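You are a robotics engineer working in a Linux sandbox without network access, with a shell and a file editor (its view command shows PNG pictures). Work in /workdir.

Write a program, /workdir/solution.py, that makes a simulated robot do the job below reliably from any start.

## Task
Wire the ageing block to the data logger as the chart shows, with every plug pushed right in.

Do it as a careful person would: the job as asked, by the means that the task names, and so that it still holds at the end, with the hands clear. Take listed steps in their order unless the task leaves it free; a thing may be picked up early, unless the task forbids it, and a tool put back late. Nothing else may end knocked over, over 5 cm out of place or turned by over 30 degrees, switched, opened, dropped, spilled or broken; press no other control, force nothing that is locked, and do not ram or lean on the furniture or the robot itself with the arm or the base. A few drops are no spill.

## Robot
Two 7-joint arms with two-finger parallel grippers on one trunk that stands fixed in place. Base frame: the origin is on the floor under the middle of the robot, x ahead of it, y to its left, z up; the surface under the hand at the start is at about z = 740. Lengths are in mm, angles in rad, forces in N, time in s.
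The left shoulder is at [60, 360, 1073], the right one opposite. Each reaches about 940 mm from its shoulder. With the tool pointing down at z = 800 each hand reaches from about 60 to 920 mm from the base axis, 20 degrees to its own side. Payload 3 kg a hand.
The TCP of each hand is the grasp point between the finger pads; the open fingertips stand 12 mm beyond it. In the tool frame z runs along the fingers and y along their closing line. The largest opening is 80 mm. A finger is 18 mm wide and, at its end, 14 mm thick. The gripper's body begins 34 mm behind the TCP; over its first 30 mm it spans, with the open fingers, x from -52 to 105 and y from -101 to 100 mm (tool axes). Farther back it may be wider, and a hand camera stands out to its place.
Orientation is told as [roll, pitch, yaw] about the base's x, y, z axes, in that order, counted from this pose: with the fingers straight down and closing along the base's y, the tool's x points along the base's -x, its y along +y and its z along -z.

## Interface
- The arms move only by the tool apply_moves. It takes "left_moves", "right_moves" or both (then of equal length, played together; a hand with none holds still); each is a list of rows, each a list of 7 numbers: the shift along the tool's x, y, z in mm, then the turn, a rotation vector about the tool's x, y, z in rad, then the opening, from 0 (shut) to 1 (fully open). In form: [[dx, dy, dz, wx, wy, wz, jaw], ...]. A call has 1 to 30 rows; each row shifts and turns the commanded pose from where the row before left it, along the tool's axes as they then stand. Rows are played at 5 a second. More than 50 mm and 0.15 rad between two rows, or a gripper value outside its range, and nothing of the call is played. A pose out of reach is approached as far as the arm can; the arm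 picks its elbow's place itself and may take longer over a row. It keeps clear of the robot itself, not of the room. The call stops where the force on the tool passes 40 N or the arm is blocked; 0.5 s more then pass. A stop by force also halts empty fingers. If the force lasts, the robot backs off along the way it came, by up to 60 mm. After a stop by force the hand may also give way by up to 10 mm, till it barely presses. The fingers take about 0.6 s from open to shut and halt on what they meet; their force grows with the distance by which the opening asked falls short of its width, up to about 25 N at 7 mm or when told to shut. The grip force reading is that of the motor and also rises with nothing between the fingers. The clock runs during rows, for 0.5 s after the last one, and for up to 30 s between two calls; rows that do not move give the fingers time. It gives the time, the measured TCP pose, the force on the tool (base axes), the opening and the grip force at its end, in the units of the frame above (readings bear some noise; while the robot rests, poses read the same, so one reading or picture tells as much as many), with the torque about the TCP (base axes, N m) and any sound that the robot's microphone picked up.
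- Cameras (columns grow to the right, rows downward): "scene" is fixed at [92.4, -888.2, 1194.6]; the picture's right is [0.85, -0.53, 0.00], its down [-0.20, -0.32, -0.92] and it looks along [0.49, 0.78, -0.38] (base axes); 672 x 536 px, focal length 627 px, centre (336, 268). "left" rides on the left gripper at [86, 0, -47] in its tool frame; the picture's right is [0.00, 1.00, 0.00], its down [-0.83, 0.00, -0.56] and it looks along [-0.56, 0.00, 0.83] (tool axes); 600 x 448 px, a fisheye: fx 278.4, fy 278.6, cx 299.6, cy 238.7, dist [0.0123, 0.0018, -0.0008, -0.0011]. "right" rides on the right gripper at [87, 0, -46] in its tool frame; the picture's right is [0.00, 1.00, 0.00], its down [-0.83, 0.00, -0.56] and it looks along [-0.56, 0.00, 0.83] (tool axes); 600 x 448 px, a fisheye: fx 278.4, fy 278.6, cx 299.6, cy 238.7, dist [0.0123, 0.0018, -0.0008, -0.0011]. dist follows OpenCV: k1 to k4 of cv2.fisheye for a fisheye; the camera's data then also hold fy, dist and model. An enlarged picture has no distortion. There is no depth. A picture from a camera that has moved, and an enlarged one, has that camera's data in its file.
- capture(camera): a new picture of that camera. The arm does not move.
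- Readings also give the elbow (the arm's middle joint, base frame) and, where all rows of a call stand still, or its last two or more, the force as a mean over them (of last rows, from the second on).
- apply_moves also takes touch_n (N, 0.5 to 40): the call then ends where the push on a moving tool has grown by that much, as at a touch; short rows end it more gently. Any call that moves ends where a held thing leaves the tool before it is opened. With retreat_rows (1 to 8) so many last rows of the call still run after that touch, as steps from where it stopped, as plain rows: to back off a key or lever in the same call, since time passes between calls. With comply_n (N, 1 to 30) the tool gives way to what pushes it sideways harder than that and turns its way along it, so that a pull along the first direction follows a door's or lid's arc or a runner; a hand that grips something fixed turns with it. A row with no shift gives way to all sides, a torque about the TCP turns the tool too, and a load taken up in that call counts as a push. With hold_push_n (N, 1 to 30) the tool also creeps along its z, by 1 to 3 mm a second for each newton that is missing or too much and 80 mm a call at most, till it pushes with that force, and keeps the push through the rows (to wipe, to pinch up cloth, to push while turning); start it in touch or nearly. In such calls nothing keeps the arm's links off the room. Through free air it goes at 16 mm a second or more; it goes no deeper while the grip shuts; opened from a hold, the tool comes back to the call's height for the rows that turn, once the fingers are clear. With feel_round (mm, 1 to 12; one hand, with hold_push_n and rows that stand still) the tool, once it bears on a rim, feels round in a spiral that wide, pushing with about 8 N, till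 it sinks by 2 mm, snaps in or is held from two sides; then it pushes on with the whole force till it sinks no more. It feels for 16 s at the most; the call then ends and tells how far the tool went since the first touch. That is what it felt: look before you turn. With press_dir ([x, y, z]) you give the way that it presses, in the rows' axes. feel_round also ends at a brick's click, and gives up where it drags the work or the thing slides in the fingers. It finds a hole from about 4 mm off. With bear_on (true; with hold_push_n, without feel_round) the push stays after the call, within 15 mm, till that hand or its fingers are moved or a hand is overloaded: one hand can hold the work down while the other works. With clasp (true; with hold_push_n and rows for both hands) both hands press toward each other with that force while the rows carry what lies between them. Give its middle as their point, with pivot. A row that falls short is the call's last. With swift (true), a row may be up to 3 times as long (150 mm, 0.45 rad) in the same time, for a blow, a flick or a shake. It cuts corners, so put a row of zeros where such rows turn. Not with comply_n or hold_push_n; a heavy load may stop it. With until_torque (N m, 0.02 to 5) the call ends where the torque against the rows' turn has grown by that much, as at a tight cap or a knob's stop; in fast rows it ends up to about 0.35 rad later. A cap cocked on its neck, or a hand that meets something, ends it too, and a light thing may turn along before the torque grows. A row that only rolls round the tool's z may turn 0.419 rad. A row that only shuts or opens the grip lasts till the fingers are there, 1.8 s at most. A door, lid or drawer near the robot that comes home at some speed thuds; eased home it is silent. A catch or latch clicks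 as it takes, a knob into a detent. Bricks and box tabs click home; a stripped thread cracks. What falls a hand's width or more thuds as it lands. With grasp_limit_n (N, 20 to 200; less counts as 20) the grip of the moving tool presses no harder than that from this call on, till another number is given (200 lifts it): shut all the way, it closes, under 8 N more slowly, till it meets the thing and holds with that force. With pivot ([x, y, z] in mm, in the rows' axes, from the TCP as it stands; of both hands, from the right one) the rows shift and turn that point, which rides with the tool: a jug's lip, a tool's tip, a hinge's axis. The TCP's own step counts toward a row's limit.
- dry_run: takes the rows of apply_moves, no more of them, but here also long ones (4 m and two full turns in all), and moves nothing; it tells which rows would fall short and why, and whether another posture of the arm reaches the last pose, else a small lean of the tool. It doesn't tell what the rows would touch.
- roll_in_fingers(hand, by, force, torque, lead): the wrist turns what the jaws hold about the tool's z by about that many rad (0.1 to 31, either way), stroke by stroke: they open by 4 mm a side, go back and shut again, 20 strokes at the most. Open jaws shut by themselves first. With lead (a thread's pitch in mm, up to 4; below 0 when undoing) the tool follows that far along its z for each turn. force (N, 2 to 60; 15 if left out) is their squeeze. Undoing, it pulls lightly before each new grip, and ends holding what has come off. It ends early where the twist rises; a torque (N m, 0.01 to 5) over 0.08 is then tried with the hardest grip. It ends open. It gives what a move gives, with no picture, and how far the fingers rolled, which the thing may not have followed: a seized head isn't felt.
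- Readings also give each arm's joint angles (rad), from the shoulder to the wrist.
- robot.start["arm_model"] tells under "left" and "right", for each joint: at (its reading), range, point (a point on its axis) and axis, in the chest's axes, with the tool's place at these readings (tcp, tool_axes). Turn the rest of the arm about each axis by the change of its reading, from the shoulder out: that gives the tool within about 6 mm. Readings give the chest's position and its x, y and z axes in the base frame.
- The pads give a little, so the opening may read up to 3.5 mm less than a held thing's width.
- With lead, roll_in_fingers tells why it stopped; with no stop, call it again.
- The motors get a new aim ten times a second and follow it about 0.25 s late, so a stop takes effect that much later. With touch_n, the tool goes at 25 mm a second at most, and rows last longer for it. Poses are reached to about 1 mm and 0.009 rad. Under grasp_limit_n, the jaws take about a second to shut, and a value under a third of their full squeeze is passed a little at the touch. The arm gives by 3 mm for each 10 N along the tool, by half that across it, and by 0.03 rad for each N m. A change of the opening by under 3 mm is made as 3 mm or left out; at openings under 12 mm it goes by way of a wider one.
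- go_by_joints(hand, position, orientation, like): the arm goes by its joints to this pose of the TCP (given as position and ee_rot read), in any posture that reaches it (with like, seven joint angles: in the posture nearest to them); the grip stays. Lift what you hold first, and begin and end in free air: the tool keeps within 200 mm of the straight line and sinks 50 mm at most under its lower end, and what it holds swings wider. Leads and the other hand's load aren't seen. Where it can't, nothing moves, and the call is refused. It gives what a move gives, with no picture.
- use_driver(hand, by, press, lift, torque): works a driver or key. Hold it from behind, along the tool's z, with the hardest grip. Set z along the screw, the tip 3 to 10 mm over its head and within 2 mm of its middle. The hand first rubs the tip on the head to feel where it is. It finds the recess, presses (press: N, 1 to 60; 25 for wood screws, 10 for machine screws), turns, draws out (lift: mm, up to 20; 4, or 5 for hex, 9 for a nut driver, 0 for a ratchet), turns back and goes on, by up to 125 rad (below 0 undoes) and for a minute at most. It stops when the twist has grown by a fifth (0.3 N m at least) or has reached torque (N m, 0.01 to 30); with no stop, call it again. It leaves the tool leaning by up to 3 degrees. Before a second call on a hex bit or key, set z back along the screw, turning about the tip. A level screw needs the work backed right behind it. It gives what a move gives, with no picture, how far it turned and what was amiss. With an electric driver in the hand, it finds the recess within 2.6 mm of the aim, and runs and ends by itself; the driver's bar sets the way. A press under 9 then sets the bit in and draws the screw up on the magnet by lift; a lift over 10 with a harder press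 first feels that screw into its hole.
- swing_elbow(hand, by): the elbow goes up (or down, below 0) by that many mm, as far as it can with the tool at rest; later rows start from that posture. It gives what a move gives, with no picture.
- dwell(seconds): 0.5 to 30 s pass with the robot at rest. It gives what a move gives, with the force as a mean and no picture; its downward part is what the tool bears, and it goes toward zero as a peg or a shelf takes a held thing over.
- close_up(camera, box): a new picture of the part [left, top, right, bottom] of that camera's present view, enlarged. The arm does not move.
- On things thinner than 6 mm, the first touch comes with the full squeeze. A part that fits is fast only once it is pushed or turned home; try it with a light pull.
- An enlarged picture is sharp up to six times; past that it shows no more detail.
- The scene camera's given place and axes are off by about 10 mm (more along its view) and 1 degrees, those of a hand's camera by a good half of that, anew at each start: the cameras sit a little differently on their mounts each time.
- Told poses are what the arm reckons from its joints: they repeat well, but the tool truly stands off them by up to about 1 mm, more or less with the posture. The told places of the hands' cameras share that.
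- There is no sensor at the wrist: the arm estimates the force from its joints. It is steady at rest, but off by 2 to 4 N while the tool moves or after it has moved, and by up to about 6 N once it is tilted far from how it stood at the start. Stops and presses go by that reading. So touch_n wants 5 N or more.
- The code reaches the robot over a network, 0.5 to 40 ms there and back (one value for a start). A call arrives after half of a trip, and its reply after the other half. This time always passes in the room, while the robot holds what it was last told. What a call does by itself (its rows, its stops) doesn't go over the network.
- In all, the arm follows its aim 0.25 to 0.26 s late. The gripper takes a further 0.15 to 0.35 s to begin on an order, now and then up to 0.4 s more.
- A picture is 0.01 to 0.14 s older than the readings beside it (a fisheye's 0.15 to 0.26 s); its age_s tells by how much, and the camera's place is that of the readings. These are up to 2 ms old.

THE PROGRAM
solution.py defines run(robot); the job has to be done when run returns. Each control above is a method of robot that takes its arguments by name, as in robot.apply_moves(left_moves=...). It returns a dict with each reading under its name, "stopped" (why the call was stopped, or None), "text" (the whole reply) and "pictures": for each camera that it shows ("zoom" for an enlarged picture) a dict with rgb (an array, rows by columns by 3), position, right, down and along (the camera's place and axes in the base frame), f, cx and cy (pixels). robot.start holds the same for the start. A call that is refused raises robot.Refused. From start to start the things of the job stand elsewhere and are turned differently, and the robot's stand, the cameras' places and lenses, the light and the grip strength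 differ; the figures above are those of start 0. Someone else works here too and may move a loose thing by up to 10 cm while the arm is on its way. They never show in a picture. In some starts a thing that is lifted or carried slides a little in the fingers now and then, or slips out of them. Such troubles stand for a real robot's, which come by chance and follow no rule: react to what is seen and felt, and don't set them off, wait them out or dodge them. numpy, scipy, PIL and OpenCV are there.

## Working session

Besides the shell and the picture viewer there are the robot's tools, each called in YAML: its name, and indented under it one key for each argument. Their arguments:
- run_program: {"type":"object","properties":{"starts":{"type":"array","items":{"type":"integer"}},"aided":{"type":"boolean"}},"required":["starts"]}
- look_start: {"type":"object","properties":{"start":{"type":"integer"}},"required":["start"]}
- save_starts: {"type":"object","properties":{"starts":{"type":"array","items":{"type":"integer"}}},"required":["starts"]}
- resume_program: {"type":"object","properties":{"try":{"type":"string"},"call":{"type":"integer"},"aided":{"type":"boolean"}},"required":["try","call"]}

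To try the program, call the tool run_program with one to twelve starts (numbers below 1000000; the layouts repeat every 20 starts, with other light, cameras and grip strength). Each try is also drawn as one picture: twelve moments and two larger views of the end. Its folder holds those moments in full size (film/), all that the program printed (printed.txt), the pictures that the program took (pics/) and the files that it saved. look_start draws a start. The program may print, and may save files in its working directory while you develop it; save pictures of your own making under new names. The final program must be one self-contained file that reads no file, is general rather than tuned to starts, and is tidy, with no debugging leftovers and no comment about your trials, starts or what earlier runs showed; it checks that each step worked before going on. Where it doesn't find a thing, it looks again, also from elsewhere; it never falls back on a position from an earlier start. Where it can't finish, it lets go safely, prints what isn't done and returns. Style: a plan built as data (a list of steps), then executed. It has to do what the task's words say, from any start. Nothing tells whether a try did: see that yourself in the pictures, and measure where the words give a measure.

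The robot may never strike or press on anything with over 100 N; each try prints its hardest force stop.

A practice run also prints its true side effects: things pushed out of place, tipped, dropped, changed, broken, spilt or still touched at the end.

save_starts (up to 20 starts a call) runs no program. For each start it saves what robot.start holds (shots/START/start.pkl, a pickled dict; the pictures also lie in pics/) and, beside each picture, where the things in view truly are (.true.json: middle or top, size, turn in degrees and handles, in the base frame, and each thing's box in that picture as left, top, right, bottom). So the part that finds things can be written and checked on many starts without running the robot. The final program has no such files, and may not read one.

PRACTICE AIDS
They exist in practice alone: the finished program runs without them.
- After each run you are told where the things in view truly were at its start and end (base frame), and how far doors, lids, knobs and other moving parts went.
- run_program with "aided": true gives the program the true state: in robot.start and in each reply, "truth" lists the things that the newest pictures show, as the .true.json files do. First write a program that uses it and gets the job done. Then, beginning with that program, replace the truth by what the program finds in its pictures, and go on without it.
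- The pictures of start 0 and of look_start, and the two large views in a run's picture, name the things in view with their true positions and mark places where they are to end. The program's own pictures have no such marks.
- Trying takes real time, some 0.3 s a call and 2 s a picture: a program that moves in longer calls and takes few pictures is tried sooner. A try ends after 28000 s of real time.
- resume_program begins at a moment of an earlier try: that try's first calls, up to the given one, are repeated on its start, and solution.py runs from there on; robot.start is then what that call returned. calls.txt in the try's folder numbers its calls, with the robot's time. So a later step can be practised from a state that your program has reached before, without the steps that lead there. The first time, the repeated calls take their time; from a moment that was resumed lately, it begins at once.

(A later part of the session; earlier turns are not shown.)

```bash
cd /workdir && cat src/d_leads.py
```

```text
# ---------------------------------------------------------------- plugs and cords

PLUG_HALF = np.array([PLUG_LENGTH, PLUG_WIDTH, PLUG_HEIGHT]) / 2
PLUG_ROUNDING = 1.2

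# Points along a cuboid's twelve edges, as (edge direction, the two faces that meet, share of the way).
EDGE_WAYS, EDGE_SIDES, EDGE_SHARES = map(np.array, zip(*[
    (np.eye(3)[axis], np.insert(sides, axis, 0.0), share)
    for axis, count in enumerate((8, 8, 3)) for sides in product((-1.0, 1.0), repeat=2)
    for share in (np.arange(count) + 0.5) / count * 2 - 1]))


@dataclass
class Plug:
    """`centre` is the middle of the body; the pins point along `heading`."""
    colour: str
    centre: np.ndarray
    heading: float
    pitch: float = 0.0

    @property
    def axes(self):
        return body_axes(self.heading, self.pitch)

    def point(self, forward):
        return self.centre + forward * self.axes[:, 0]

    def solid(self):
        front, back = PLUG_LENGTH / 2 + PIN_LENGTH, PLUG_LENGTH / 2 + RELIEF_LENGTH
        return Solid.spanning(self.centre, self.axes, (-back, *-PLUG_HALF[1:]), (front, *PLUG_HALF[1:]))


def likeness(shades, colour):
    """From 0 to 1: how much each pixel, given as a share of the table's, looks like a lead's colour."""
    level = grey(shades)
    tint = shades - level[..., None]
    if colour == "black":
        strength = np.linalg.norm(tint, axis=-1) / (level + 0.1)
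        return np.clip(-np.log(level + 1e-3) / np.log(4.0), 0, 1) * np.clip(1.3 - 3.0 * strength, 0, 1)
    wanted = np.array(COLOURS[colour], np.float32) - np.mean(COLOURS[colour], dtype=np.float32)
    along = tint @ wanted / (wanted @ wanted)
    astray = np.linalg.norm(tint - along[..., None] * wanted, axis=-1) / np.linalg.norm(wanted)
    return np.clip(1.25 * (along - 1.5 * np.maximum(astray - 0.2 * along, 0)), 0, 1)


def outline_contrast(view, image, centres, axes, step):
    """For many places of a plug's body: how much `image` falls off across its outline."""
    inner = PLUG_HALF - PLUG_ROUNDING
    points = (EDGE_SIDES + EDGE_SHARES[:, None] * EDGE_WAYS) * inner
    rays = points - np.einsum("nji,nj->ni", axes, view.position - centres)[:, None]
    outward = np.cross(EDGE_WAYS, rays)
    breadth = np.linalg.norm(outward, axis=-1, keepdims=True) + 1e-9
    outward *= np.sign((outward * EDGE_SIDES).sum(axis=-1, keepdims=True)) / breadth
    on_outline = (rays * EDGE_SIDES + EDGE_WAYS).prod(axis=-1) < 0
    weights = on_outline * breadth[..., 0] * (EDGE_WAYS @ (inner / [8, 8, 3]))
    inside, outside = (
        view.sample(centres[:, None] + (points + (PLUG_ROUNDING + off) * outward) @ axes.transpose(0, 2, 1), image)
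        for off in (-step, step))
    return ((inside - outside) * weights).sum(axis=1) / weights.sum(axis=1)


def fit_plug(view, image, guess, spread, stiffness=0.01):
    """(plug, contrast): the place near `guess` whose outline fits a likeness image best.

    `spread` tells how far off the guess may be: forward, left, up, in heading and in pitch.
    """
    spread, random = np.array(spread, float), np.random.default_rng(0)
    tries = random.uniform(-1.5, 1.5, (1500, 5))
    for step in (2.5, 2.0, 1.5, 1.0, 0.8, 0.7, 0.7):
        changes = tries * spread
        centres = guess.centre + changes[:, :3] @ guess.axes.T
        angles = changes[:, 3:] + [guess.heading, guess.pitch]
        contrast = outline_contrast(view, image, centres, body_axes(*angles.T), step)
        order = np.argsort(stiffness * (tries[:, spread > 0] ** 2).sum(axis=1) - contrast)
        best = tries[order[:25]]
        tries = np.r_[best, np.tile(best, (15, 1)) + 0.6 * (random.permutation(best, axis=0)[random.integers(25, size=375)]
                                                            - best[random.integers(25, size=375)])]
    first = order[0]
    return Plug(guess.colour, centres[first], wrap(angles[first, 0]), angles[first, 1]), float(contrast[first])


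def reshaped(mask, *steps):
    """A mask after closing (size above 0) or opening (below 0) it with squares, step by step."""
    for size in steps:
        mask = cv2.morphologyEx(np.uint8(mask), cv2.MORPH_CLOSE if size > 0 else cv2.MORPH_OPEN, np.ones([abs(size)] * 2))
    return mask > 0


def flat_grid(middle, width, scale):
    return grid(middle, np.array([1, 0, 0]), np.array([0, 1, 0]), width, width, scale)


def table_shade(view):
    """The colour of the table top in a picture that looks down on it."""
    points = flat_grid(at_height(view.position + [100, 0, 0], 0), 400, 0.2)
    colours = view.sample(points)[view.shows(points)]
    low, high = np.percentile(grey(colours), (55, 85))
    return np.median(colours[(grey(colours) >= low) & (grey(colours) <= high)], axis=0)


class TableMap:
    """The table as one picture shows it, laid out flat at a pixel to the mm."""

    def __init__(self, view, shade, solids, reach):
        self.view = view
        self.points = flat_grid(at_height(view.position, 3.0), 2 * reach, 1)
        self.shades = view.rgb.astype(np.float32) / shade
        self.flat = view.sample(self.points, self.shades)
        shown = view.shows(self.points)
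        hidden = shown & (view.sample(self.points, view.covered(solids)) > 0)
        level = grey(self.flat)
        lit = cv2.blur(cv2.morphologyEx(level, cv2.MORPH_CLOSE, np.ones((45, 45))), (15, 15))
        tinted = np.linalg.norm(cv2.blur(self.flat - level[..., None], (3, 3)), axis=-1) > 0.12
        plain = shown & ~tinted & (level > 0.42) & (level < 1.5) & (level > 0.6 * lit)
        self.top = reshaped(plain | hidden, 11, -41, 91) & shown & ~hidden
        self.bare = self.top & plain

    def at(self, layer, points):
        """A layer's values under some points; zero off the map."""
        pixels = np.round(np.asarray(points)[..., 1::-1] - self.points[0, 0, 1::-1]).astype(int)
        inside = ((pixels >= 0) & (pixels < len(layer))).all(axis=-1)
        return layer[tuple(np.moveaxis(np.clip(pixels, 0, len(layer) - 1), -1, 0))] * inside

    def plugs(self, colour):
        """The plugs of one colour that lie in view."""
        image = likeness(self.shades, colour)
        patch = reshaped((likeness(self.flat, colour) > 0.5) & self.top, 5)
        found = []
        for _ in range(6):
            _, deepest, _, (column, row) = cv2.minMaxLoc(cv2.distanceTransform(np.uint8(patch), cv2.DIST_L2, 5))
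            if deepest < 6:
                break
            guess = Plug(colour, at_height(self.points[row, column], PLUG_HEIGHT / 2), 0.0)
            plug, contrast = fit_plug(self.view, image, guess, (9, 9, 0, 62, 0), stiffness=0.0)
            ends = [self.tail(image, replace(plug, heading=plug.heading + turn)) for turn in (0, 180)]
            if contrast > 0.15 and max(ends) > 0.5:
                found.append(replace(plug, heading=wrap(plug.heading + 180 * np.argmax(ends))))
                found[-1].info = (round(contrast, 2), np.round(ends, 2), round(deepest, 1))
            patch &= ~self.behind([Solid(place.centre, place.axes, PLUG_HALF) for place in (guess, plug)])
        return found

    def behind(self, solids):
        """The part of the map that some cuboids hide."""
        mask, eye = np.zeros(self.top.shape, np.uint8), self.view.position
        for solid in solids:
            rays = solid.corners(1.5) - eye
            shadows = eye + rays * (self.points[0, 0, 2] - eye[2]) / rays[:, 2:]
            cv2.fillConvexPoly(mask, cv2.convexHull(np.int32(np.round(shadows - self.points[0, 0])[:, :2])), 1)
        return mask > 0

    def litter(self, middle, heading, length, width, but=None):
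        """The area, in square mm, of whatever is not bare table in a rectangle."""
        points = grid(middle, ahead(heading), leftward(heading), length, width, 0.5)
        return 4 * int((self.at(self.bare if but is None else self.bare | but, points) == 0).sum())

    def tail(self, image, plug):
        """How clearly the dark sleeve and then the cord leave the plug's back."""
        forward, left, _ = plug.axes.T
        sleeve = self.view.sample(grid(plug.point(-21.5), forward, left, 3, 3, 1), grey(self.shades)).mean()
        cord = self.view.sample(grid(plug.point(-32), forward, left, 12, 9, 1), image).max(axis=0).mean()
        return (cord + np.clip(1.3 - 1.5 * sleeve, 0, 1)) / 2

    def cord(self, plug):
        """(point, heading toward the plug) every 6 mm along its cord, as far as it can be followed."""
        image = cv2.blur(likeness(self.flat, plug.colour) * self.top, (3, 3))
        point, heading, course, lost = plug.point(-26), plug.heading, [], 0
        turns, steps = np.arange(-40, 41, 4), np.arange(3, 19, 3)[:, None]
        while len(course) < 75 and lost < 4:
            ways = np.array([ahead(heading + turn) for turn in turns])
            evidence = self.at(image, point - steps * ways[:, None]) @ np.linspace(1.5, 0.5, 6) / 6
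            best = np.argmax(evidence - 0.002 * np.abs(turns))
            point, heading = point - 6 * ways[best], heading + turns[best]
            lost = lost + 1 if evidence[best] < 0.2 else 0
            course.append((at_height(point, 2.0), heading))
        return course[:len(course) - lost]
```

```bash
cd /workdir && cat src/c_chart.py src/e_hand.py
```

```text
# ---------------------------------------------------------------- the chart

CHART_WIDTH, CHART_HEIGHT, CHART_RISE, CHART_TILT = 420.0, 300.0, 251.0, 20.0
CHART_ROWS = -54.0 + 43.4 * np.arange(5)    # down from the board's middle
SWATCH_SIDE, GLYPH_SIDE = 107.0, 155.0      # to either side of it


@dataclass
class Chart:
    middle: np.ndarray
    heading: float

    @property
    def axes(self):
        return body_axes(self.heading, -CHART_TILT)

    def patch(self, view, left, down, width, height):
        _, across, up = self.axes.T
        return view.sample(grid(self.middle + left * across - down * up, -across, -up, width, height, 2.0))

    def solids(self):
        """The board and its foot."""
        board = np.array([3.0, CHART_WIDTH / 2, CHART_HEIGHT / 2])
        return [Solid(self.middle, self.axes, board),
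                Solid.spanning(at_height(self.middle, 0), body_axes(self.heading), (-88, -125, 0), (74, 125, 10))]


def find_chart(view, near):
    """The chart that stands within some 15 cm of `near`; None if the picture doesn't show it."""
    points = grid(np.zeros(2), np.array([1, 0]), np.array([0, 1]), CHART_WIDTH, CHART_HEIGHT, 1.0)
    side = np.abs(points[..., 0])
    off_row = np.abs(points[..., 1, None] - CHART_ROWS).min(axis=-1)
    ink = np.select([points[..., 1] < -111, (np.abs(side - SWATCH_SIDE) < 15) & (off_row < 9),
                     (np.abs(side - 70) < 24) & (off_row < 3), (np.abs(side - GLYPH_SIDE) < 12) & (off_row < 15),
                     (side < 38) & (off_row < 8)], [80, 100, 100, 60, 55], 0)
    point, heading = at_height(near, CHART_RISE), 0.0
    for depths, turns, margins, scale in ((range(-150, 151, 15), range(-24, 25, 8), (200, 30), 0.2),
                                          (range(-16, 17, 4), range(-6, 7, 2), (20, 20), 0.5)):
        planes = [(point + [depth, 0, 0], heading + turn, -body_axes(heading + turn, -CHART_TILT)[:, 2])
                  for depth, turn in product(depths, turns)]
        score, point, heading = sweep(view, shrunk(-ink, scale), scale, planes, margins)
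        if point is None:
            return None
    return Chart(point, heading) if score > 0.5 else None


def glyph(image):
    """The character in the middle of a grey picture, brought to a standard size."""
    ink = np.abs(image - np.median(image))
    count, parts, boxes, _ = cv2.connectedComponentsWithStats(np.uint8(ink > 0.45 * np.percentile(ink, 99)))
    if count < 2:
        return np.zeros(32 * 32)
    left, top, width, height, _ = boxes[1 + boxes[1:, 4].argmax()]
    gain = 26.0 / height
    shift = [[gain, 0, 15.5 - gain * (left + (width - 1) / 2)], [0, gain, 15.5 - gain * (top + (height - 1) / 2)]]
    shape = cv2.GaussianBlur(cv2.warpAffine(ink, np.array(shift), (32, 32)), (0, 0), 1.0).ravel()
    return (shape - shape.mean()) / (shape.std() * 32)


def pair_off(likeness, names, least):
    """One name for each row of `likeness`; None unless each is that row's own clear best."""
    best = likeness.argmax(axis=1)
    if len(set(best)) < len(names) or likeness.max(axis=1).min() < least:
        return None
    return [names[index] for index in best]


def read_chart(chart, view, boxes):
    """{colour: (cell, channel)}; the characters are read by comparing them with the boxes' labels."""
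    swatches = [np.median(chart.patch(view, SWATCH_SIDE, down, 20, 10), axis=(0, 1))
                / np.median(chart.patch(view, SWATCH_SIDE, down + 21, 20, 10), axis=(0, 1)) for down in CHART_ROWS]
    seen, known = (np.array(shades) / np.linalg.norm(shades, axis=1, keepdims=True)
                   for shades in (swatches, list(COLOURS.values())))
    columns = [pair_off(seen @ known.T, list(COLOURS), 0.95)]
    for box, left in zip(boxes, (GLYPH_SIDE, -GLYPH_SIDE)):
        seen = np.array([glyph(grey(chart.patch(view, left, down, 56, 43))) for down in CHART_ROWS])
        known = np.array([glyph(box.label_pattern(label)) for label in box.sockets])
        columns.append(pair_off(seen @ known.T, box.sockets, 0.7))
    if None in columns:
        return None
    return {colour: (cell, channel) for colour, cell, channel in zip(*columns)}


# ---------------------------------------------------------------- the hands

FULL_OPENING = 80.0
ARM_SPAN = 700.0        # shoulder to wrist, a little short of stretched
WRIST_MIDDLE, WRIST_TURN = 43.0, 142.0
ROW_TURN = 7.5

# The gripper as cuboids in the tool frame: palm, front box, camera and wrist.
HAND_PARTS = [((-21, -103, -118), (21, 103, -37)), ((-53, -18, -88), (-21, 18, -42)),
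              ((21, -18, -90), (113, 18, -52)), ((-55, -55, -330), (55, 55, -118))]


@dataclass
class Pose:
    position: np.ndarray
    yaw: float = 0.0
    lean: float = 0.0

    @property
    def axes(self):
        return tool_axes(self.yaw, self.lean)

    def shifted(self, shift):
        return replace(self, position=self.position + shift)

    def at(self, height):
        return replace(self, position=at_height(self.position, height))

    def steps_to(self, goal, stride):
        """Evenly spaced poses up to `goal`, itself included."""
        way, yaw, lean = goal.position - self.position, goal.yaw - self.yaw, goal.lean - self.lean
        count = int(np.ceil(max(np.linalg.norm(way) / stride, np.hypot(yaw, lean) / ROW_TURN, 1e-6)))
        return [Pose(self.position + way * part, self.yaw + yaw * part, self.lean + lean * part)
                for part in np.arange(1, count + 1) / count]

    def solids(self, opening):
        """The room that the gripper takes up at this pose."""
        tips, knuckles = opening / 2 + 14, opening / 2 + 27
        parts = HAND_PARTS + [((-9, -tips, -5), (9, tips, 12)), ((-11, -knuckles, -37), (11, knuckles, -14))]
        axes = self.axes
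        return [Solid.spanning(self.position, axes, low, high) for low, high in parts]


class Hand:
    """One arm with its gripper and camera."""

    def __init__(self, robot, name):
        self.robot, self.name = robot, name
        self.side = 1.0 if name == "left" else -1.0
        self.mount = np.zeros(7)
        self.shade = None       # the table's colour to this camera
        self.opening = FULL_OPENING
        self.reply = robot.start
        self.aim = self.tool
        self.yaw = 0.0
        camera, (position, axes) = View(robot.start["pictures"][name]), self.tool
        self.tool_from_camera = camera.axes @ (position - camera.position), camera.axes @ axes

    def reading(self, name):
        return np.array(self.reply[f"{self.name}_{name}"], float)

    @property
    def tool(self):
        turn = Rotation.from_euler("xyz", self.reading("ee_rot")).as_matrix()
        return self.reading("position"), turn @ tool_axes(0, 0)

    @property
    def width(self):
        return float(self.reading("gripper_width"))

    @property
    def pose(self):
        position, axes = self.aim
        return Pose(position, self.yaw + wrap(yaw_of(axes) - self.yaw), lean_of(axes))

    @property
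    def home(self):
        return Pose(at_height((370, 470 * self.side), 280))

    def fitted(self, pose):
        """The pose with the yaw that the wrist can take; None if it is out of the arm's reach."""
        along = pose.axes[:, 2]
        way = pose.position - 207 * along - [60, 360 * self.side, 1073]
        span = np.hypot(way @ along, np.linalg.norm(np.cross(way, along)) - 88)
        middle = bearing(way) - WRIST_MIDDLE * self.side
        turn = wrap(pose.yaw - middle)
        return replace(pose, yaw=middle + turn) if 215 < span < ARM_SPAN and abs(turn) < WRIST_TURN else None

    def rows(self, poses):
        (position, axes), rows = self.aim, []
        for pose in poses:
            turn = Rotation.from_matrix(axes.T @ pose.axes).as_rotvec()
            rows.append([*map(float, [*axes.T @ (pose.position - position), *turn]), self.opening / FULL_OPENING])
            position, axes = pose.position, pose.axes
        return {f"{self.name}_moves": rows}

    def path(self, stations, stride):
        return [pose for here, there in zip([self.pose, *stations], stations) for pose in here.steps_to(there, stride)]

    def feel(self, *stations, stride=40.0, opening=None, settle=0, **options):
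        """Go through the poses; returns why the arm stopped early, or None."""
        if opening is not None:
            self.opening = float(opening)
        poses = self.path(stations, stride) + [stations[-1]] * settle
        for first in range(0, len(poses), 30):
            batch = poses[first:first + 30]
            self.reply = self.robot.apply_moves(**self.rows(batch), **options)
            position, axes = self.tool
            self.yaw = min(batch[::-1], key=lambda pose: np.linalg.norm(pose.position - position)
                           + 100 * np.linalg.norm(pose.axes - axes)).yaw
            lag, twist = batch[-1].position - position, Rotation.from_matrix(axes.T @ batch[-1].axes).as_rotvec()
            if self.reply["stopped"] or np.linalg.norm(lag) > 15 or np.linalg.norm(twist) > 0.1:
                self.aim = position, axes
                return self.reply["stopped"] or "it fell short"
            self.aim = position + lag / 2, axes @ Rotation.from_rotvec(twist / 2).as_matrix()
        return None

    def move(self, *stations, **options):
        stopped = self.feel(*stations, **options)
        if stopped:
            raise Trouble(f"the {self.name} arm stopped: {stopped}")

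    def set_opening(self, opening):
        self.move(self.pose, opening=opening, settle=4)

    def fingers(self):
        position, axes = self.tool
        return [Solid(position + axes @ [0, side * (self.width / 2 + 14), -14], axes, np.array([11, 15, 26]))
                for side in (-1, 1)]

    def look(self, box=None):
        """A picture from the hand's camera, or an enlarged one of the part `box` of it."""
        if box is None:
            picture = self.robot.capture(camera=self.name)["pictures"][self.name]
        else:
            picture = self.robot.close_up(camera=self.name, box=box)["pictures"]["zoom"]
        camera = View(picture)
        offset, turn = self.tool_from_camera
        return View(picture, (camera.position + offset @ camera.axes, camera.axes.T @ turn), self.mount)
```

```bash
cd /workdir && cat src/f_bench.py
```

```text
# ---------------------------------------------------------------- the bench

SAFE_HEIGHT = 165.0     # the fingers pass over both boxes


class Bench:
    """What is known about the bench, and the skills that work on it."""

    def __init__(self, robot):
        self.hands = {name: Hand(robot, name) for name in ("left", "right")}
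        self.block = Box("ageing block", "ABCDE", (160, 105, 30), clutter=21.0)
        self.logger = Box("data logger", "12345", (60, 160, 25))
        self.chart = None
        self.wiring = {}        # colour: (cell, channel)
        self.plugged = {}       # socket: colour
        self.lying = {}         # colour: its loose plugs, where they were last seen
        self.logger_start = None

    @property
    def boxes(self):
        return self.block, self.logger

    def box_of(self, socket):
        return self.block if socket in self.block.sockets else self.logger

    def seat(self, socket, colour=None, gap=0.0):
        return self.box_of(socket).seat(socket, colour, gap)

    def remember(self, box):
        box = box.placed(*box.middle[:2], box.heading)
        if box.name == self.block.name:
            self.block = box
        else:
            self.logger = box

    # ------------------------------------------------------------ getting about

    def obstacles(self):
        solids = [solid for thing in (*self.boxes, self.chart)
                  if thing is not None and thing.middle is not None for solid in thing.solids()]
        return solids + [self.seat(socket, colour).solid() for socket, colour in self.plugged.items()]

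    def clearance(self, poses, opening):
        obstacles = self.obstacles()
        return min(least_gap(pose.solids(opening), obstacles) for pose in poses) if obstacles else np.inf

    def travel(self, hand, goal, **options):
        """Take a hand to `goal`: straight if that is clear, else over the top of everything."""
        for other in self.hands.values():
            if other is not hand and np.linalg.norm(other.pose.position - other.home.position) > 20:
                self.fly(other, other.home)
        self.fly(hand, goal, **options)

    def fly(self, hand, goal, **options):
        here = hand.pose
        raised = [pose.at(max(pose.position[2] - TABLE, SAFE_HEIGHT)) for pose in (here, goal)]
        drawn_back = [pose.shifted([-100, 0, 0]) for pose in raised]
        routes = [[goal], [*raised, goal], [raised[0], *drawn_back, raised[1], goal]]
        opening = max(hand.width, options.get("opening", 0))
        enough = min(15.0, self.clearance([here, goal], opening) - 0.5)
        margins = (self.clearance(hand.path(route, 20), opening) for route in routes)
        hand.move(*next((route for route, margin in zip(routes, margins) if margin >= enough), routes[-1]), **options)

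    def look_from(self, hand, pose, box=None, **options):
        self.travel(hand, pose, settle=2, **options)
        return hand.look(box)

    def facing(self, box):
        """A pose from which the camera sees a box's whole face, clear of the fingers."""
        return Pose(at_height(box.middle - 130 * ahead(box.heading), 150), box.heading, 38)

    # ------------------------------------------------------------ the survey

    def find_boxes(self, hand):
        for x, y, height in ((420, 0, 210), (380, 80, 250), (380, -120, 250), (500, 0, 270)):
            view = self.look_from(hand, Pose(at_height((x, y), height), 0, 32))
            found = [search_box(box, view) for box in self.boxes]
            if None not in found:
                for box in found:
                    self.remember(box)
                return view
        raise Trouble("the ageing block and the data logger were not both found")

    def find_pads(self, hand):
        for x, y, lean in ((460, 480, -25), (420, 420, -35), (520, 540, -30), (480, 300, -40)):
            view = self.look_from(hand, Pose(at_height((x, y * hand.side), 260), 0, lean), opening=FULL_OPENING)
            pads = pad_corners(view, hand.width)
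            if pads:
                mount, _, _ = fit_mount(view, pads, [], [])
                if np.linalg.norm(mount[:3]) < 45 and np.linalg.norm(mount[3:6]) < np.radians(3):
                    hand.mount = mount
                    return view, pads
        raise Trouble(f"the {hand.name} camera does not show the finger pads")

    def calibrate(self, name):
        """Work out how a hand's camera sits, from its own pads and from both socket rows."""
        hand = self.hands[name]
        pad_view, pads = self.find_pads(hand)
        hand.shade = table_shade(pad_view)
        views = [self.find_boxes(hand)]
        between = (self.block.middle + self.logger.middle) / 2
        poses = [Pose(at_height(between - [50, 0, 0], 190), -25 * hand.side, 8), *map(self.facing, self.boxes)]
        views += [self.look_from(hand, pose) for pose in poses]
        boxes = [replace(box, face=None) for box in self.boxes]
        for reach in (12.0, 4.0):
            views = [view.remounted(hand.mount) for view in views]
            seen = [(view, [sightings(box, view, reach) for box in boxes]) for view in views]
            hand.mount, boxes, error = fit_mount(pad_view, pads, seen, boxes)
        if error > 0.7:
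            raise Trouble(f"the {name} camera's pictures disagree by {error:.1f} mm")
        for box, view in zip(boxes, views[-2:]):
            view = view.remounted(hand.mount)
            box = refine_box(box, view, least=5)
            if box is None:
                raise Trouble("a socket row was not where it had just been seen")
            box.learn_face(view)
            self.remember(box)
        self.logger_start = self.logger_start or self.logger

    def study_chart(self):
        hand = self.hands["right"]
        near = (self.block.centre + self.logger.centre) / 2 + [220, 0, 0]
        for back, side, height in ((470, 0, 310), (520, -80, 290), (420, 80, 340)):
            stand = at_height((max(near[0] - back, 400), near[1] + side), height)
            view = self.look_from(hand, Pose(stand, 0, 55), box=[130, 100, 470, 354])
            self.chart = find_chart(view, near)
            self.wiring = self.chart and read_chart(self.chart, view, self.boxes)
            if self.wiring:
                print("chart:", ", ".join(f"{cell}-{colour}-{channel}" for colour, (cell, channel) in self.wiring.items()))
                return
        raise Trouble("the chart could not be read")

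    def note_boxes(self, view, wanted):
        """Bring the boxes' places up to date from a picture; returns the wanted one as seen, or None."""
        found = refine_box(wanted, view) or search_box(wanted, view)
        if found:
            self.remember(found)
        return found

    def relocate(self, hand, box):
        if not self.note_boxes(self.look_from(hand, self.facing(box)), box):
            self.find_boxes(hand)

    def overhead(self, hand, point, height):
        """A pose from which the hand's camera looks down on a point from `height`; None if there is none."""
        for back in (0.2, 0.45, 0.7, 1.0):
            pose = Pose(np.zeros(3), 0.0, np.degrees(np.arctan(back)) - 26)
            pose = pose.shifted(at_height(point, height) - [back * height, 0, 0] - pose.axes @ [87, 0, -46])
            if hand.fitted(pose) and self.clearance([pose], FULL_OPENING) > 20:
                return pose
        return None

    def hand_for(self, point):
        return self.hands["left" if point[1] > 0 else "right"]

    def map_round(self, point):
        """A map of the table round a point; None if no camera gets there."""
        hand = self.hand_for(point)
        pose = self.overhead(hand, point, 300.0)
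        if pose is None:
            return None
        view = self.look_from(hand, pose, opening=FULL_OPENING)
        return TableMap(view, hand.shade, self.obstacles() + hand.fingers(), 380)

    @property
    def forecourt(self):
        """The middle of the free table in front of the boxes."""
        return (self.block.middle + self.logger.middle) / 2 - [130, 0, 0]

    def lookouts(self):
        """Points to look down on, which between them cover the table."""
        return [self.forecourt + [forward, left, 0] for forward, left in (
            (100, 370), (100, -370), (0, 0), (300, 330), (300, -330), (-40, 200), (-40, -200), (100, 560), (100, -560))]

    def survey_leads(self):
        for point in self.lookouts():
            table = self.map_round(point)
            for colour in self.wiring if table else ():
                plugs = table.plugs(colour)
                if len(plugs) > len(self.lying.get(colour, ())):
                    self.lying[colour] = plugs
            if self.lying.keys() == self.wiring.keys():
                return

    def find_plugs(self, colour):
        """(map, plugs): a lead's loose plugs, seen from close above."""
        points = [plug.centre for plug in self.lying.get(colour, ())] + self.lookouts()
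        for _ in range(len(points) + 6):
            table = self.map_round(points.pop(0)) if points else None
            plugs = table.plugs(colour) if table else []
            near = [plug for plug in plugs if np.linalg.norm((plug.centre - table.view.position)[:2]) < 260]
            if near:
                self.lying[colour] = plugs
                return table, near
            points[:0] = [plug.centre for plug in plugs[:1]]
        raise Trouble(f"no loose {colour} plug was found")
```

```bash
cd /workdir && cat src/g_wiring.py
```

```text
# ---------------------------------------------------------------- wiring

GRIP_BACK, GRIP_RISE, GRIP_LEAN = 7.0, 9.7, 20.0    # the TCP from the middle of a plug's body
GRIP_OPENING, PINCH_OPENING = 30.0, 20.0
CARRY_HEIGHT = 110.0
CORD_SPAN = 400.0       # how far a plug may be taken from the other one's socket
SEATED_GAP = 1.5


def grip_on(plug):
    return Pose(plug.centre - GRIP_BACK * ahead(plug.heading) + GRIP_RISE * UP, plug.heading, GRIP_LEAN)


@dataclass
class Hold:
    """How a plug sits in the fingers: its middle in the tool frame, and the lean that levels it."""
    colour: str
    offset: np.ndarray
    lean: float

    @classmethod
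    def of(cls, plug, tool):
        position, axes = tool
        return cls(plug.colour, (plug.centre - position) @ axes, lean_of(axes) - plug.pitch)

    def plug(self, tool):
        position, axes = tool
        return Plug(self.colour, position + axes @ self.offset, yaw_of(axes), lean_of(axes) - self.lean)

    def pose(self, goal, leans=(15.0, 36.0)):
        """The pose that puts the pins' tips where those of `goal` are, as level as the hand may be."""
        pose, to_tips = Pose(np.zeros(3), goal.heading, np.clip(self.lean, *leans)), PLUG_LENGTH / 2 + PIN_LENGTH
        return pose.shifted(goal.point(to_tips) - self.plug((pose.position, pose.axes)).point(to_tips))


class Wirer(Bench):
    """The skills that take a plug from the table into its socket."""

    def connect(self, colour, socket):
        self.make_room(socket)
        hand, hold = self.fetch(colour, socket)
        self.insert(hand, hold, socket)

    # ------------------------------------------------------------ room for the hand

    def crowding(self, logger, sockets):
        """For each socket, how much more room the hand needs beside the other box."""
        boxes = (self.block, logger), (logger, self.block)
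        return np.array([max(0.0, 8.0 - least_gap(grip_on(box.seat(socket)).solids(0)[:1], other.solids()[:1]))
                         for socket in sockets for box, other in boxes if socket in box.sockets])

    def make_room(self, socket):
        """The hand is wider than a socket row's margin, so the other box must not stand too proud."""
        waiting = [socket] + [other for box in self.boxes for other in box.sockets if other not in self.plugged]
        weights = np.r_[10.0, np.full(len(waiting) - 1, 0.5)]
        for _ in range(10):
            if self.crowding(self.logger, [socket])[0] < 3.0:
                return
            self.nudge(lambda logger: weights @ self.crowding(logger, waiting) + self.strayed(logger) ** 2 / 60)
        raise Trouble(f"there is no room for the hand at socket {socket}")

    def strayed(self, logger):
        """How far the logger is from its first place; a degree of turn counts as 1.6 mm."""
        return max(np.linalg.norm(logger.centre - self.logger_start.centre),
                   1.6 * abs(logger.heading - self.logger_start.heading))

    def restore_logger(self):
        for _ in range(6):
            if self.strayed(self.logger) < 35:
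                return
            self.nudge(self.strayed)

    def nudge(self, cost):
        """One stroke of the shut fingers against the logger's top edge, the one that lowers `cost` most."""
        self.relocate(self.hands["right"], self.logger)
        others = [solid for thing in (self.block, self.chart) for solid in thing.solids()]
        best, choice = cost(self.logger), None
        for way, left in product((1, -1), range(-80, 81, 20)):
            logger, (start, _) = self.logger, self.logger.stroke(way, left, 0)
            hand = next((self.hands[name] for name in ("right", "left") if self.hands[name].fitted(start)), None)
            if hand is None or self.clearance(start.at(SAFE_HEIGHT).steps_to(start, 20), 0) < 3:
                continue
            room = min(4.0, least_gap(logger.solids(), others))
            for length in range(4, 130, 4):
                logger = logger.pushed(way, left, 4)
                if least_gap(logger.solids(), others) < room:
                    break
                if cost(logger) + 0.05 * length < best:
                    best, choice = cost(logger) + 0.05 * length, (hand, way, left, length)
        if choice is None:
            raise Trouble("the logger cannot be shifted the way it has to go")
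        hand, way, left, length = choice
        start, end = self.logger.stroke(way, left, min(length, 36))
        self.travel(hand, start.at(SAFE_HEIGHT), opening=0)
        hand.move(start, stride=10, touch_n=12)
        hand.feel(end, stride=4)
        clear = hand.pose.shifted(-12 * way * ahead(self.logger.heading))
        hand.move(clear, clear.at(SAFE_HEIGHT), stride=20)
        self.relocate(hand, self.logger)

    # ------------------------------------------------------------ getting hold of a plug

    def fetch(self, colour, socket):
        """(hand, hold): a plug of this colour, in a hand that reaches the socket."""
        able = [hand for hand in self.hands.values() if hand.fitted(grip_on(self.seat(socket, gap=-8)))]
        if not able:
            raise Trouble(f"socket {socket} is out of reach")
        for _ in range(8):
            table, plugs = self.find_plugs(colour)
            plugs.sort(key=lambda plug: np.linalg.norm(plug.centre - self.seat(socket).centre))
            grips = [(hand, plug) for plug in plugs if self.lies_free(table, plug)
                     for hand in self.takers(plug, self.hands.values(), 4.0)]
            direct = [(hand, plug) for hand, plug in grips if hand in able]
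            if direct:
                hand, plug = min(direct, key=lambda grip: grip[0] is not self.hand_for(self.seat(socket).centre))
                return hand, self.pick(hand, plug)
            if grips:
                self.hand_over(*grips[0], able)
            else:
                self.draw_out(table, plugs, able)
        raise Trouble(f"no {colour} plug could be brought within reach")

    def takers(self, plug, hands, margin):
        """The hands that can reach a plug on the table and have room there."""
        grip = grip_on(plug)
        hands = [hand for hand in hands if hand.fitted(grip) and hand.fitted(grip.at(CARRY_HEIGHT))]
        return hands if hands and self.clearance([grip, grip.shifted(40 * UP)], GRIP_OPENING) > margin else []

    @staticmethod
    def lies_free(table, plug):
        own = table.behind([plug.solid()])
        return table.litter(plug.point(-GRIP_BACK + 2), plug.heading, 22, GRIP_OPENING + 26, but=own) < 24

    def pick(self, hand, plug):
        """Look at the plug once more from just above it, then take it; returns the hold."""
        view = self.look_from(hand, hand.fitted(grip_on(plug)).shifted(85 * UP), opening=GRIP_OPENING)
        image = likeness(view.rgb / hand.shade, plug.colour)
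        seen, contrast = fit_plug(view, image, plug, (3, 3, 0, 5, 0))
        L("   pick", plug.centre, plug.heading, seen.centre - plug.centre, seen.heading - plug.heading, contrast)
        if contrast < 0.2:
            raise Trouble(f"the {plug.colour} plug is no longer where it was seen")
        grip = hand.fitted(grip_on(seen))
        hand.move(grip.shifted(25 * UP), stride=20)
        hand.feel(grip, stride=5, touch_n=7, settle=1)
        if hand.tool[0][2] > grip.position[2] + 3.5:
            raise Trouble(f"the fingers met something above the {plug.colour} plug")
        hold = Hold.of(seen, hand.tool)
        hold.offset[1] = 0.0
        hand.set_opening(0)
        if abs(hand.width - PLUG_WIDTH + 0.7) > 1.2:
            hand.set_opening(GRIP_OPENING)
            raise Trouble(f"the fingers shut to {hand.width:.0f} mm, not on the {plug.colour} plug alone")
        self.lying[plug.colour] = [other for other in self.lying[plug.colour] if other is not plug]
        return hold

    def carry(self, hand, goal):
        """Lift what is held and take it to over `goal`, round the front of the boxes."""
        start, end = hand.pose.at(CARRY_HEIGHT), hand.fitted(goal).at(CARRY_HEIGHT)
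        lane = min(box.middle[0] for box in self.boxes) - 130
        back, over = (pose.shifted([min(0.0, lane - pose.position[0]), 0, 0]) for pose in (start, end))
        routes = [[start, end], [start, back, end], [start, back, over, end]]
        clear = (self.clearance([pose.shifted(25 * ahead(pose.yaw)) for pose in hand.path(route, 20)
                                 if pose.position[2] > start.position[2] - 1][1:], PLUG_WIDTH) > 10 for route in routes)
        hand.move(*next((route for route, free in zip(routes, clear) if free), routes[-1]), stride=25, settle=2)

    def lay_down(self, hand, pose):
        hand.feel(pose.shifted(20 * UP), stride=20)
        hand.feel(pose, stride=5, touch_n=7)
        hand.set_opening(hand.width + 9)
        hand.move(hand.pose.shifted(50 * UP), stride=20)

    def tethered(self, colour, point, slack=0.0):
        """Whether a point is too far from the socket that holds the lead's other plug."""
        return any(np.linalg.norm(point - self.seat(socket).centre) > CORD_SPAN - slack
                   for socket, held in self.plugged.items() if held == colour)

    def hand_over(self, hand, plug, able):
        """Lay a plug on a bare spot where a hand that reaches its socket can take it."""
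        table = self.map_round(self.forecourt)
        spots = [Plug(plug.colour, at_height(self.forecourt + [forward, left, 0], PLUG_HEIGHT / 2), heading)
                 for forward, left, heading in product(range(-90, 71, 16), range(-300, 301, 20), (-30, 0, 30))]
        spots.sort(key=lambda spot: table.litter(spot.centre, spot.heading, 90, 90) + 4 * abs(spot.heading)
                   + 4 * table.litter(spot.centre, spot.heading, 60, 66) + np.linalg.norm(spot.centre - plug.centre))
        for spot in spots:
            if (not self.tethered(plug.colour, spot.centre) and self.takers(spot, [hand], 20.0)
                    and any(self.takers(replace(spot, centre=spot.centre - [-25, 25 * taker.side, 0]), [taker], 10.0)
                            for taker in able)):
                hold = self.pick(hand, plug)
                self.carry(hand, hold.pose(spot))
                self.lay_down(hand, hand.fitted(hold.pose(spot)).shifted(UP))
                self.lying[plug.colour].insert(0, spot)
                return
        raise Trouble(f"there is no spot to pass the {plug.colour} plug from hand to hand")

    def pinches(self, table, plug):
        """(hand, pose, length of cord up to the plug, its heading there) for places to pinch a cord, best first."""
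        course = table.cord(plug)
        own = table.behind([Solid(point, body_axes(heading), np.array([5, 2.5, 2])) for point, heading in course])
        places = [(26 + 6 * (index + 1), skew, *course[index])
                  for index in range(2, min(len(course), 48), 2) for skew in (0, -25, 25, -45, 45)]
        for length, skew, point, heading in sorted(places, key=lambda place: place[0] + 1.5 * abs(place[1])):
            if table.litter(point, heading + skew, 24, PINCH_OPENING + 30, but=own) > 20:
                continue
            for about, lean, hand in product((0, 180), (0, 20), self.hands.values()):
                pose = hand.fitted(Pose(at_height(point, 13.5 + lean / 10), heading + skew + about, lean))
                if pose and self.clearance([pose, pose.shifted(40 * UP)], PINCH_OPENING) > 5:
                    yield hand, pose, length, heading

    def draw_out(self, table, plugs, able):
        """Pull a plug that the hand cannot get at into the open, by its cord."""
        for plug in plugs:
            spots = [Plug(plug.colour, plug.centre - distance * ahead(heading), heading)
                     for heading, distance in product(range(-180, 180, 15), range(30, 331, 25))]
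            spots = [(np.linalg.norm(spot.centre - plug.centre) + table.litter(spot.centre, spot.heading, 70, 80) / 3
                      + (0 if self.takers(spot, able, 25.0) else 150), spot)
                     for spot in spots if table.at(table.top, flat_grid(spot.centre, 90, 0.05)).all()
                     and self.takers(spot, self.hands.values(), 25.0)]
            for hand, pinch, length, heading in islice(self.pinches(table, plug), 40):
                for _, spot in sorted(spots, key=lambda rated: rated[0] + abs(wrap(rated[1].heading - heading))):
                    end = Pose(at_height(spot.point(-length), 30), pinch.yaw + wrap(spot.heading - heading), pinch.lean)
                    way = pinch.at(30).steps_to(end, 30)
                    if (not self.tethered(plug.colour, end.position, length - 20) and end.position[0] > 260
                            and all(hand.fitted(pose) and abs(hand.fitted(pose).yaw - pose.yaw) < 1 for pose in way)
                            and self.clearance(way, 0) > 4):
                        L("   draw", plug.centre, plug.heading, "by", hand.name, pinch, length, "to", spot)
                        self.lying[plug.colour] = [spot]
                        return self.pull(hand, pinch, end)
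        raise Trouble(f"the {plugs[0].colour} lead lies where the hand gets at neither plug nor cord")

    def pull(self, hand, pinch, end):
        self.travel(hand, pinch.shifted(70 * UP), opening=PINCH_OPENING)
        hand.move(pinch.shifted(20 * UP), stride=20)
        hand.feel(pinch, stride=5, touch_n=7)
        hand.set_opening(0)
        if hand.width > 1.0:
            hand.feel(pinch.at(30), end, stride=15)
        self.lay_down(hand, hand.pose.at(17))

    # ------------------------------------------------------------ plugging in

    def insert(self, hand, hold, socket):
        gate = hold.pose(self.seat(socket, gap=60))
        self.carry(hand, gate)
        view = hand.look()
        if not self.note_boxes(view, self.box_of(socket)):
            raise Trouble(f"the {self.box_of(socket).name} is not where it was")
        column, row = np.round(view.project(hold.plug(view.tool).centre)).astype(int).tolist()
        hand.move(hold.pose(self.seat(socket, gap=35)).at(CARRY_HEIGHT), hold.pose(self.seat(socket, gap=35)),
                  stride=15, settle=3)
        view = hand.look([column - 100, min(row - 55, 297), column + 100, min(row - 55, 297) + 150])
        hold, seat = self.take_aim(hand, view, hold, socket)
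        way = ahead(seat.heading)

        def at_gap(gap, aside):
            return hold.pose(replace(seat, centre=seat.centre - gap * way + aside))

        def gap():
            return (seat.centre - hold.plug(hand.tool).centre) @ way

        for left, up in ((0, 0), (0, 3), (0, -3), (2.5, 0), (-2.5, 0), (0, 6), (0, -6)):
            aside = left * leftward(seat.heading) + up * UP
            hand.move(at_gap(PIN_LENGTH + 4, aside), stride=5, settle=2)
            stopped = hand.feel(at_gap(9, aside), stride=2, touch_n=7)
            L("   entry", left, up, gap(), bool(stopped))
            if gap() < PIN_LENGTH - 3.5:
                break
        else:
            raise Trouble(f"the pins did not find socket {socket}")
        for goal in (6, 4, 2, 0, -2, -4, -6):
            stopped = hand.feel(at_gap(goal, aside), stride=2.5, settle=2)
            L("   push", goal, gap(), hand.reading("force") @ way, bool(stopped))
        self.let_go(hand, way)
        self.confirm(hand, hold.colour, socket)

    def take_aim(self, hand, view, hold, socket):
        """(hold, seat): the plug in the fingers and its socket, as one enlarged picture shows both."""
        box, seat = self.box_of(socket), self.seat(socket, hold.colour)
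        marks = sightings(box, view, 5.0)
        if not marks:
            raise Trouble(f"socket {socket} is not where it was")
        right, below = np.median(mark_misses(box, view, marks), axis=0)
        shift = -right * view.axes[0] - below * view.axes[1]
        guess = hold.plug(view.tool)
        plug, contrast = fit_plug(view, likeness(view.rgb / hand.shade, hold.colour), guess, (4, 0.7, 4, 1, 8))
        L("   aim", len(marks), shift, "plug", (plug.centre - guess.centre) @ guess.axes, plug.pitch, contrast)
        return Hold.of(plug, view.tool), replace(seat, centre=seat.centre + shift)

    def let_go(self, hand, way):
        hand.move(hand.pose.shifted(((hand.tool[0] - hand.pose.position) @ way + 0.5) * way), settle=1)
        hand.set_opening(27)
        hand.move(hand.pose.shifted(40 * UP - 8 * way), stride=12)

    def confirm(self, hand, colour, socket):
        box = self.box_of(socket)
        view = self.look_from(hand, Pose(at_height(box.socket(socket) - 45 * ahead(box.heading), 140), box.heading, 12))
        seen = self.note_boxes(view, box)
        if seen is None:
            raise Trouble(f"the {box.name} is not where it was")
        seat = seen.seat(socket, colour)
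        plug, contrast = fit_plug(view, likeness(view.rgb / hand.shade, colour), seen.seat(socket, colour, 3), (5, 0.5, 0.2, 1, 1))
        gap = (seat.centre - plug.centre) @ seat.axes[:, 0]
        L("   seated", colour, socket, gap, contrast)
        if contrast < 0.2:
            self.lying[colour].insert(0, self.seat(socket, colour, 60))
            raise Trouble(f"the {colour} plug did not stay in socket {socket}")
        self.plugged[socket] = colour

    def recover(self):
        """Put down whatever a hand still holds, and bring both hands clear."""
        for hand in self.hands.values():
            if hand.opening == 0 and hand.width > 1.0:
                back = hand.pose.shifted(-60 * ahead(hand.pose.yaw))
                hand.feel(back, stride=10)
                self.lay_down(hand, replace(back, lean=GRIP_LEAN).at(GRIP_RISE + PLUG_HEIGHT / 2 + 2))
            hand.feel(hand.pose.at(max(SAFE_HEIGHT, hand.pose.position[2] - TABLE)), stride=20)

    def withdraw(self):
        for hand in self.hands.values():
            self.fly(hand, hand.home, opening=FULL_OPENING)


# ---------------------------------------------------------------- the plan

SURVEY = [("calibrate", "left"), ("calibrate", "right"), ("study_chart",), ("survey_leads",)]


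def wiring_steps(bench):
    """Leads nearest the boxes go first, and each goes to the nearer box first."""
    def place(colour):
        return np.mean([plug.centre for plug in bench.lying.get(colour, ())] or [bench.forecourt + [0, 999, 0]], axis=0)

    colours = sorted(bench.wiring, key=lambda colour: abs(place(colour)[1] - bench.forecourt[1]))
    return [("connect", colour, socket) for colour in colours for socket in sorted(
        bench.wiring[colour], key=lambda socket: np.linalg.norm(bench.seat(socket).centre - place(colour)))]


def attempt(bench, step, tries=4):
    name, *arguments = step
    for _ in range(tries):
        try:
            getattr(bench, name)(*arguments)
            return True
        except Trouble as trouble:
            print(f"{' '.join(step)}: {trouble}")
            bench.recover()
    return False
```

```bash
cd /workdir && cat devrun.py rec.py rp.py dv.py lg t12.py mont.py; ls runs
```

```text
"""dev driver: RESUME=(try,tag) or None"""
import sys; sys.path.insert(0,'/workdir')
from rec import *
import core
from core import *
np.set_printoptions(precision=1,suppress=True)
def LL(*a): L(*[round(float(x),2) if isinstance(x,(float,np.floating)) else x for x in a])
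core.L=LL
def P(*a): print(*a); L('!!',*a)
core.print=P
def dev(robot,resume=None,stop=99):
    r=Rec(robot)
    if resume: b=restore(r,*resume); k0=resume[1]
    else:
        b=Wirer(r); k0=0
        for s in SURVEY:
            if not attempt(b,s): return
        b.steps=wiring_steps(b)+[('restore_logger',),('withdraw',)]; L(b.steps)
    for k,s in enumerate(b.steps):
        if k<k0: continue
        if k>=stop: break
        checkpoint(b,r,k); L('==',s)
        if not attempt(b,s): P('FAILED',s)
    P('plugged',''.join(sorted(b.plugged)),'strayed',round(b.strayed(b.logger)))
"""dev: robot proxy that logs and records"""
import pickle,numpy as np,os,time,builtins,sys,traceback
LOG=open('log.txt','a',buffering=1)
def L(*a): print(*a,file=LOG)
class Rec:
    def __init__(s,robot):
        s._r=robot; s.start=robot.start; s.Refused=robot.Refused; s.n=0; s.npic=0; s.truth=[]
        s.f=open('rec.pkl','wb'); pickle.dump(('start',{},dict(robot.start)),s.f)
    def __getattr__(s,name):
        fn=getattr(s._r,name)
        def call(**k):
            o=fn(**k); s.n+=1
            pickle.dump((name,k,o),s.f); s.f.flush()
            who=[f.name for f in traceback.extract_stack()[:-1] if f.filename.endswith('core.py') and f.name not in('move','feel','fly','look','run','look_from','travel')][-2:]
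            if name=='apply_moves':
                h='left' if 'left_moves' in k else 'right'
                L(f'#{s.n}','/'.join(who),h[0],len(k[h+'_moves']),o[h+'_position'],np.degrees(o[h+'_ee_rot']).round().astype(int).tolist(),'F',o[h+'_force'],'w',o[h+'_gripper_width'],o['stopped'] or '',[l for l in o['text'].split('\n') if 'sound' in l or 'heard' in l or 'felt' in l or 'short' in l] or '')
            elif name=='dry_run': L(f'#{s.n}','dry',o['text'][:150])
            else: L(f'#{s.n}','/'.join(who),name,k.get('camera',''))
            s.truth=o.get('truth',s.truth)
            return o
        return call
def checkpoint(b,r,tag):
    for h in b.hands.values(): h.robot=None
    rep={n:h.reply for n,h in b.hands.items()}
    pickle.dump((r.n,b),open(f'state_{tag}.pkl','wb'))
    for h in b.hands.values(): h.robot=r
    L(f'== checkpoint {tag} call {r.n}')
def restore(r,tr,tag):
    r.n,b=pickle.load(open(f'/workdir/runs/{tr}/state_{tag}.pkl','rb'))
    for h in b.hands.values(): h.robot=r
    return b
from dv import *
class Tr:
    def __init__(s,run):
        s.run=run; f=open(f'/workdir/runs/{run}/rec.pkl','rb'); R=[]
        while 1:
            try: R.append(pickle.load(f))
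            except Exception: break
        st=sorted((pickle.load(open(p,'rb')) for p in glob.glob(f'/workdir/runs/{run}/state_*.pkl')),key=lambda x:x[0])
        s.states=st; s.off=0
        l=next(l for l in open(f'/workdir/runs/{run}/log.txt') if l.startswith('#')); s.off=int(l.split()[0][1:])-1
        s.R={i+s.off:r for i,r in enumerate(R)}
    def bench(s,n): return [b for k,b in s.states if k<=n][-1] if s.states[0][0]<=n else s.states[0][1]
    def view(s,n):
        name,k,o=s.R[n]; h=s.bench(n).hands[k['camera']]
        pic=o['pictures']['zoom' if name=='close_up' else k['camera']]; cam=View(pic); off,turn=h.tool_from_camera
        return View(pic,(cam.position+off@cam.axes,cam.axes.T@turn),h.mount),h
    def truth(s,n,name=''): return [t for t in s.R[n][2].get('truth',[]) if name in t['name']]
    def pics(s): return [n for n,r in s.R.items() if r[0] in('capture','close_up')]
def bgr(v): return np.ascontiguousarray(v.rgb[...,::-1])
def draw(im,v,plug,col=(0,255,255),z=1):
    C=Solid(plug.centre,plug.axes,PLUG_HALF).corners()
    for i in range(8):
        for b in(1,2,4):
            if i&b==0: cv2.line(im,*[tuple(np.int32((v.project(C[j])+.5)*z*16-8)) for j in(i,i|b)],col,1,cv2.LINE_AA,4)
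def tplug(t):
    p=Plug(t['name'].split()[0],np.array(t['centre']),wrap(t['yaw']+90),t['tilt']-90.); p.centre=p.point(-4); return p
def gam(im,g=.7): return np.uint8(255*(im/255)**g)
import sys,glob,pickle,json,importlib.util,numpy as np,cv2,time
def build():
    s=''.join(open(f).read() for f in sorted(glob.glob('/workdir/src/*.py')))
    open('/workdir/core.py','w').write(s)
build()
sys.path.insert(0,'/workdir')
from core import *
import core
from mont import mont
def vload(f,h='right',mount=np.zeros(7)):
    p=pickle.load(open(f,'rb')); r=p['read']
    return View(p,(np.array(r[h+'_position']),Rotation.from_euler('xyz',r[h+'_ee_rot']).as_matrix()@np.diag([-1.,1,-1])),mount)
np.set_printoptions(precision=2,suppress=True,linewidth=200)
#!/bin/bash
# lg run from to
sed -n "$2,$3p" /workdir/runs/$1/log.txt | sed 's/stopped in row \([0-9]*\) ([a-z]* hand): the force on the tool changed.*/TOUCH\1/; s/stopped in row \([0-9]*\) ([a-z]* hand): the force on the tool passed its limit at \([0-9]*\).*/FORCE\2/; s/, /,/g' | cut -c1-${4:-170}
from rp import *
T=Tr('022_start10'); ims=[]
N=[n for n in T.pics() if T.R[n][0]=='close_up' and n>34]
for n in N[:2]+N[4:5]+N[10:11]+N[-8:]:
    v,h=T.view(n); im=gam(bgr(v))
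    P=[tplug(t) for t in T.truth(n,'plug') if np.linalg.norm(t['centre']-v.tool[0])<20]
    for p in P:
        print(n,h.name,p.colour,(p.centre-v.tool[0])@body_axes(p.heading),p.pitch)
        L=likeness(v.rgb/h.shade,p.colour); im=np.hstack([im,cv2.cvtColor(np.uint8(255*L**.5),cv2.COLOR_GRAY2BGR)])
        c=np.int32(v.project(p.centre)); W=v.rgb.shape[1]
        ims.append(np.hstack([im[c[1]-85:c[1]+85,o+c[0]-110:o+c[0]+110] for o in(0,W)]))
print(v.rgb.shape)
mont(ims,'v/m.png',3,250)
import sys,cv2,numpy as np
def mont(files,out,cols=3,h=None):
    ims=[cv2.imread(f) if isinstance(f,str) else f for f in files]
    if h: ims=[cv2.resize(i,(int(i.shape[1]*h/i.shape[0]),h),interpolation=cv2.INTER_AREA if h<i.shape[0] else cv2.INTER_CUBIC) for i in ims]
    H=max(i.shape[0] for i in ims);W=max(i.shape[1] for i in ims)
    rows=(len(ims)+cols-1)//cols
    M=np.zeros((rows*H,cols*W,3),np.uint8)
    for k,i in enumerate(ims): M[k//cols*H:k//cols*H+i.shape[0],k%cols*W:k%cols*W+i.shape[1]]=i
    cv2.imwrite(out,M)
if __name__=='__main__':
    mont(sys.argv[4:],sys.argv[1],int(sys.argv[2]),int(sys.argv[3]) or None)
002_start0
003_start0
004_start0
005_start0
006_start9
007_start9
008_start0
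008_start1
008_start2
008_start3
008_start4
008_start5
008_start6
008_start7
008_start8
008_start9
009_start10
009_start11
009_start12
009_start13
009_start14
009_start15
009_start16
009_start17
009_start18
009_start19
010_start0
010_start15
011_start0
012_start0
012_start15
013_start0
013_start15
014_start15
015_start15
016_start15
017_start15
018_start15
019_start15
020_start0
021_start0
022_start10
```

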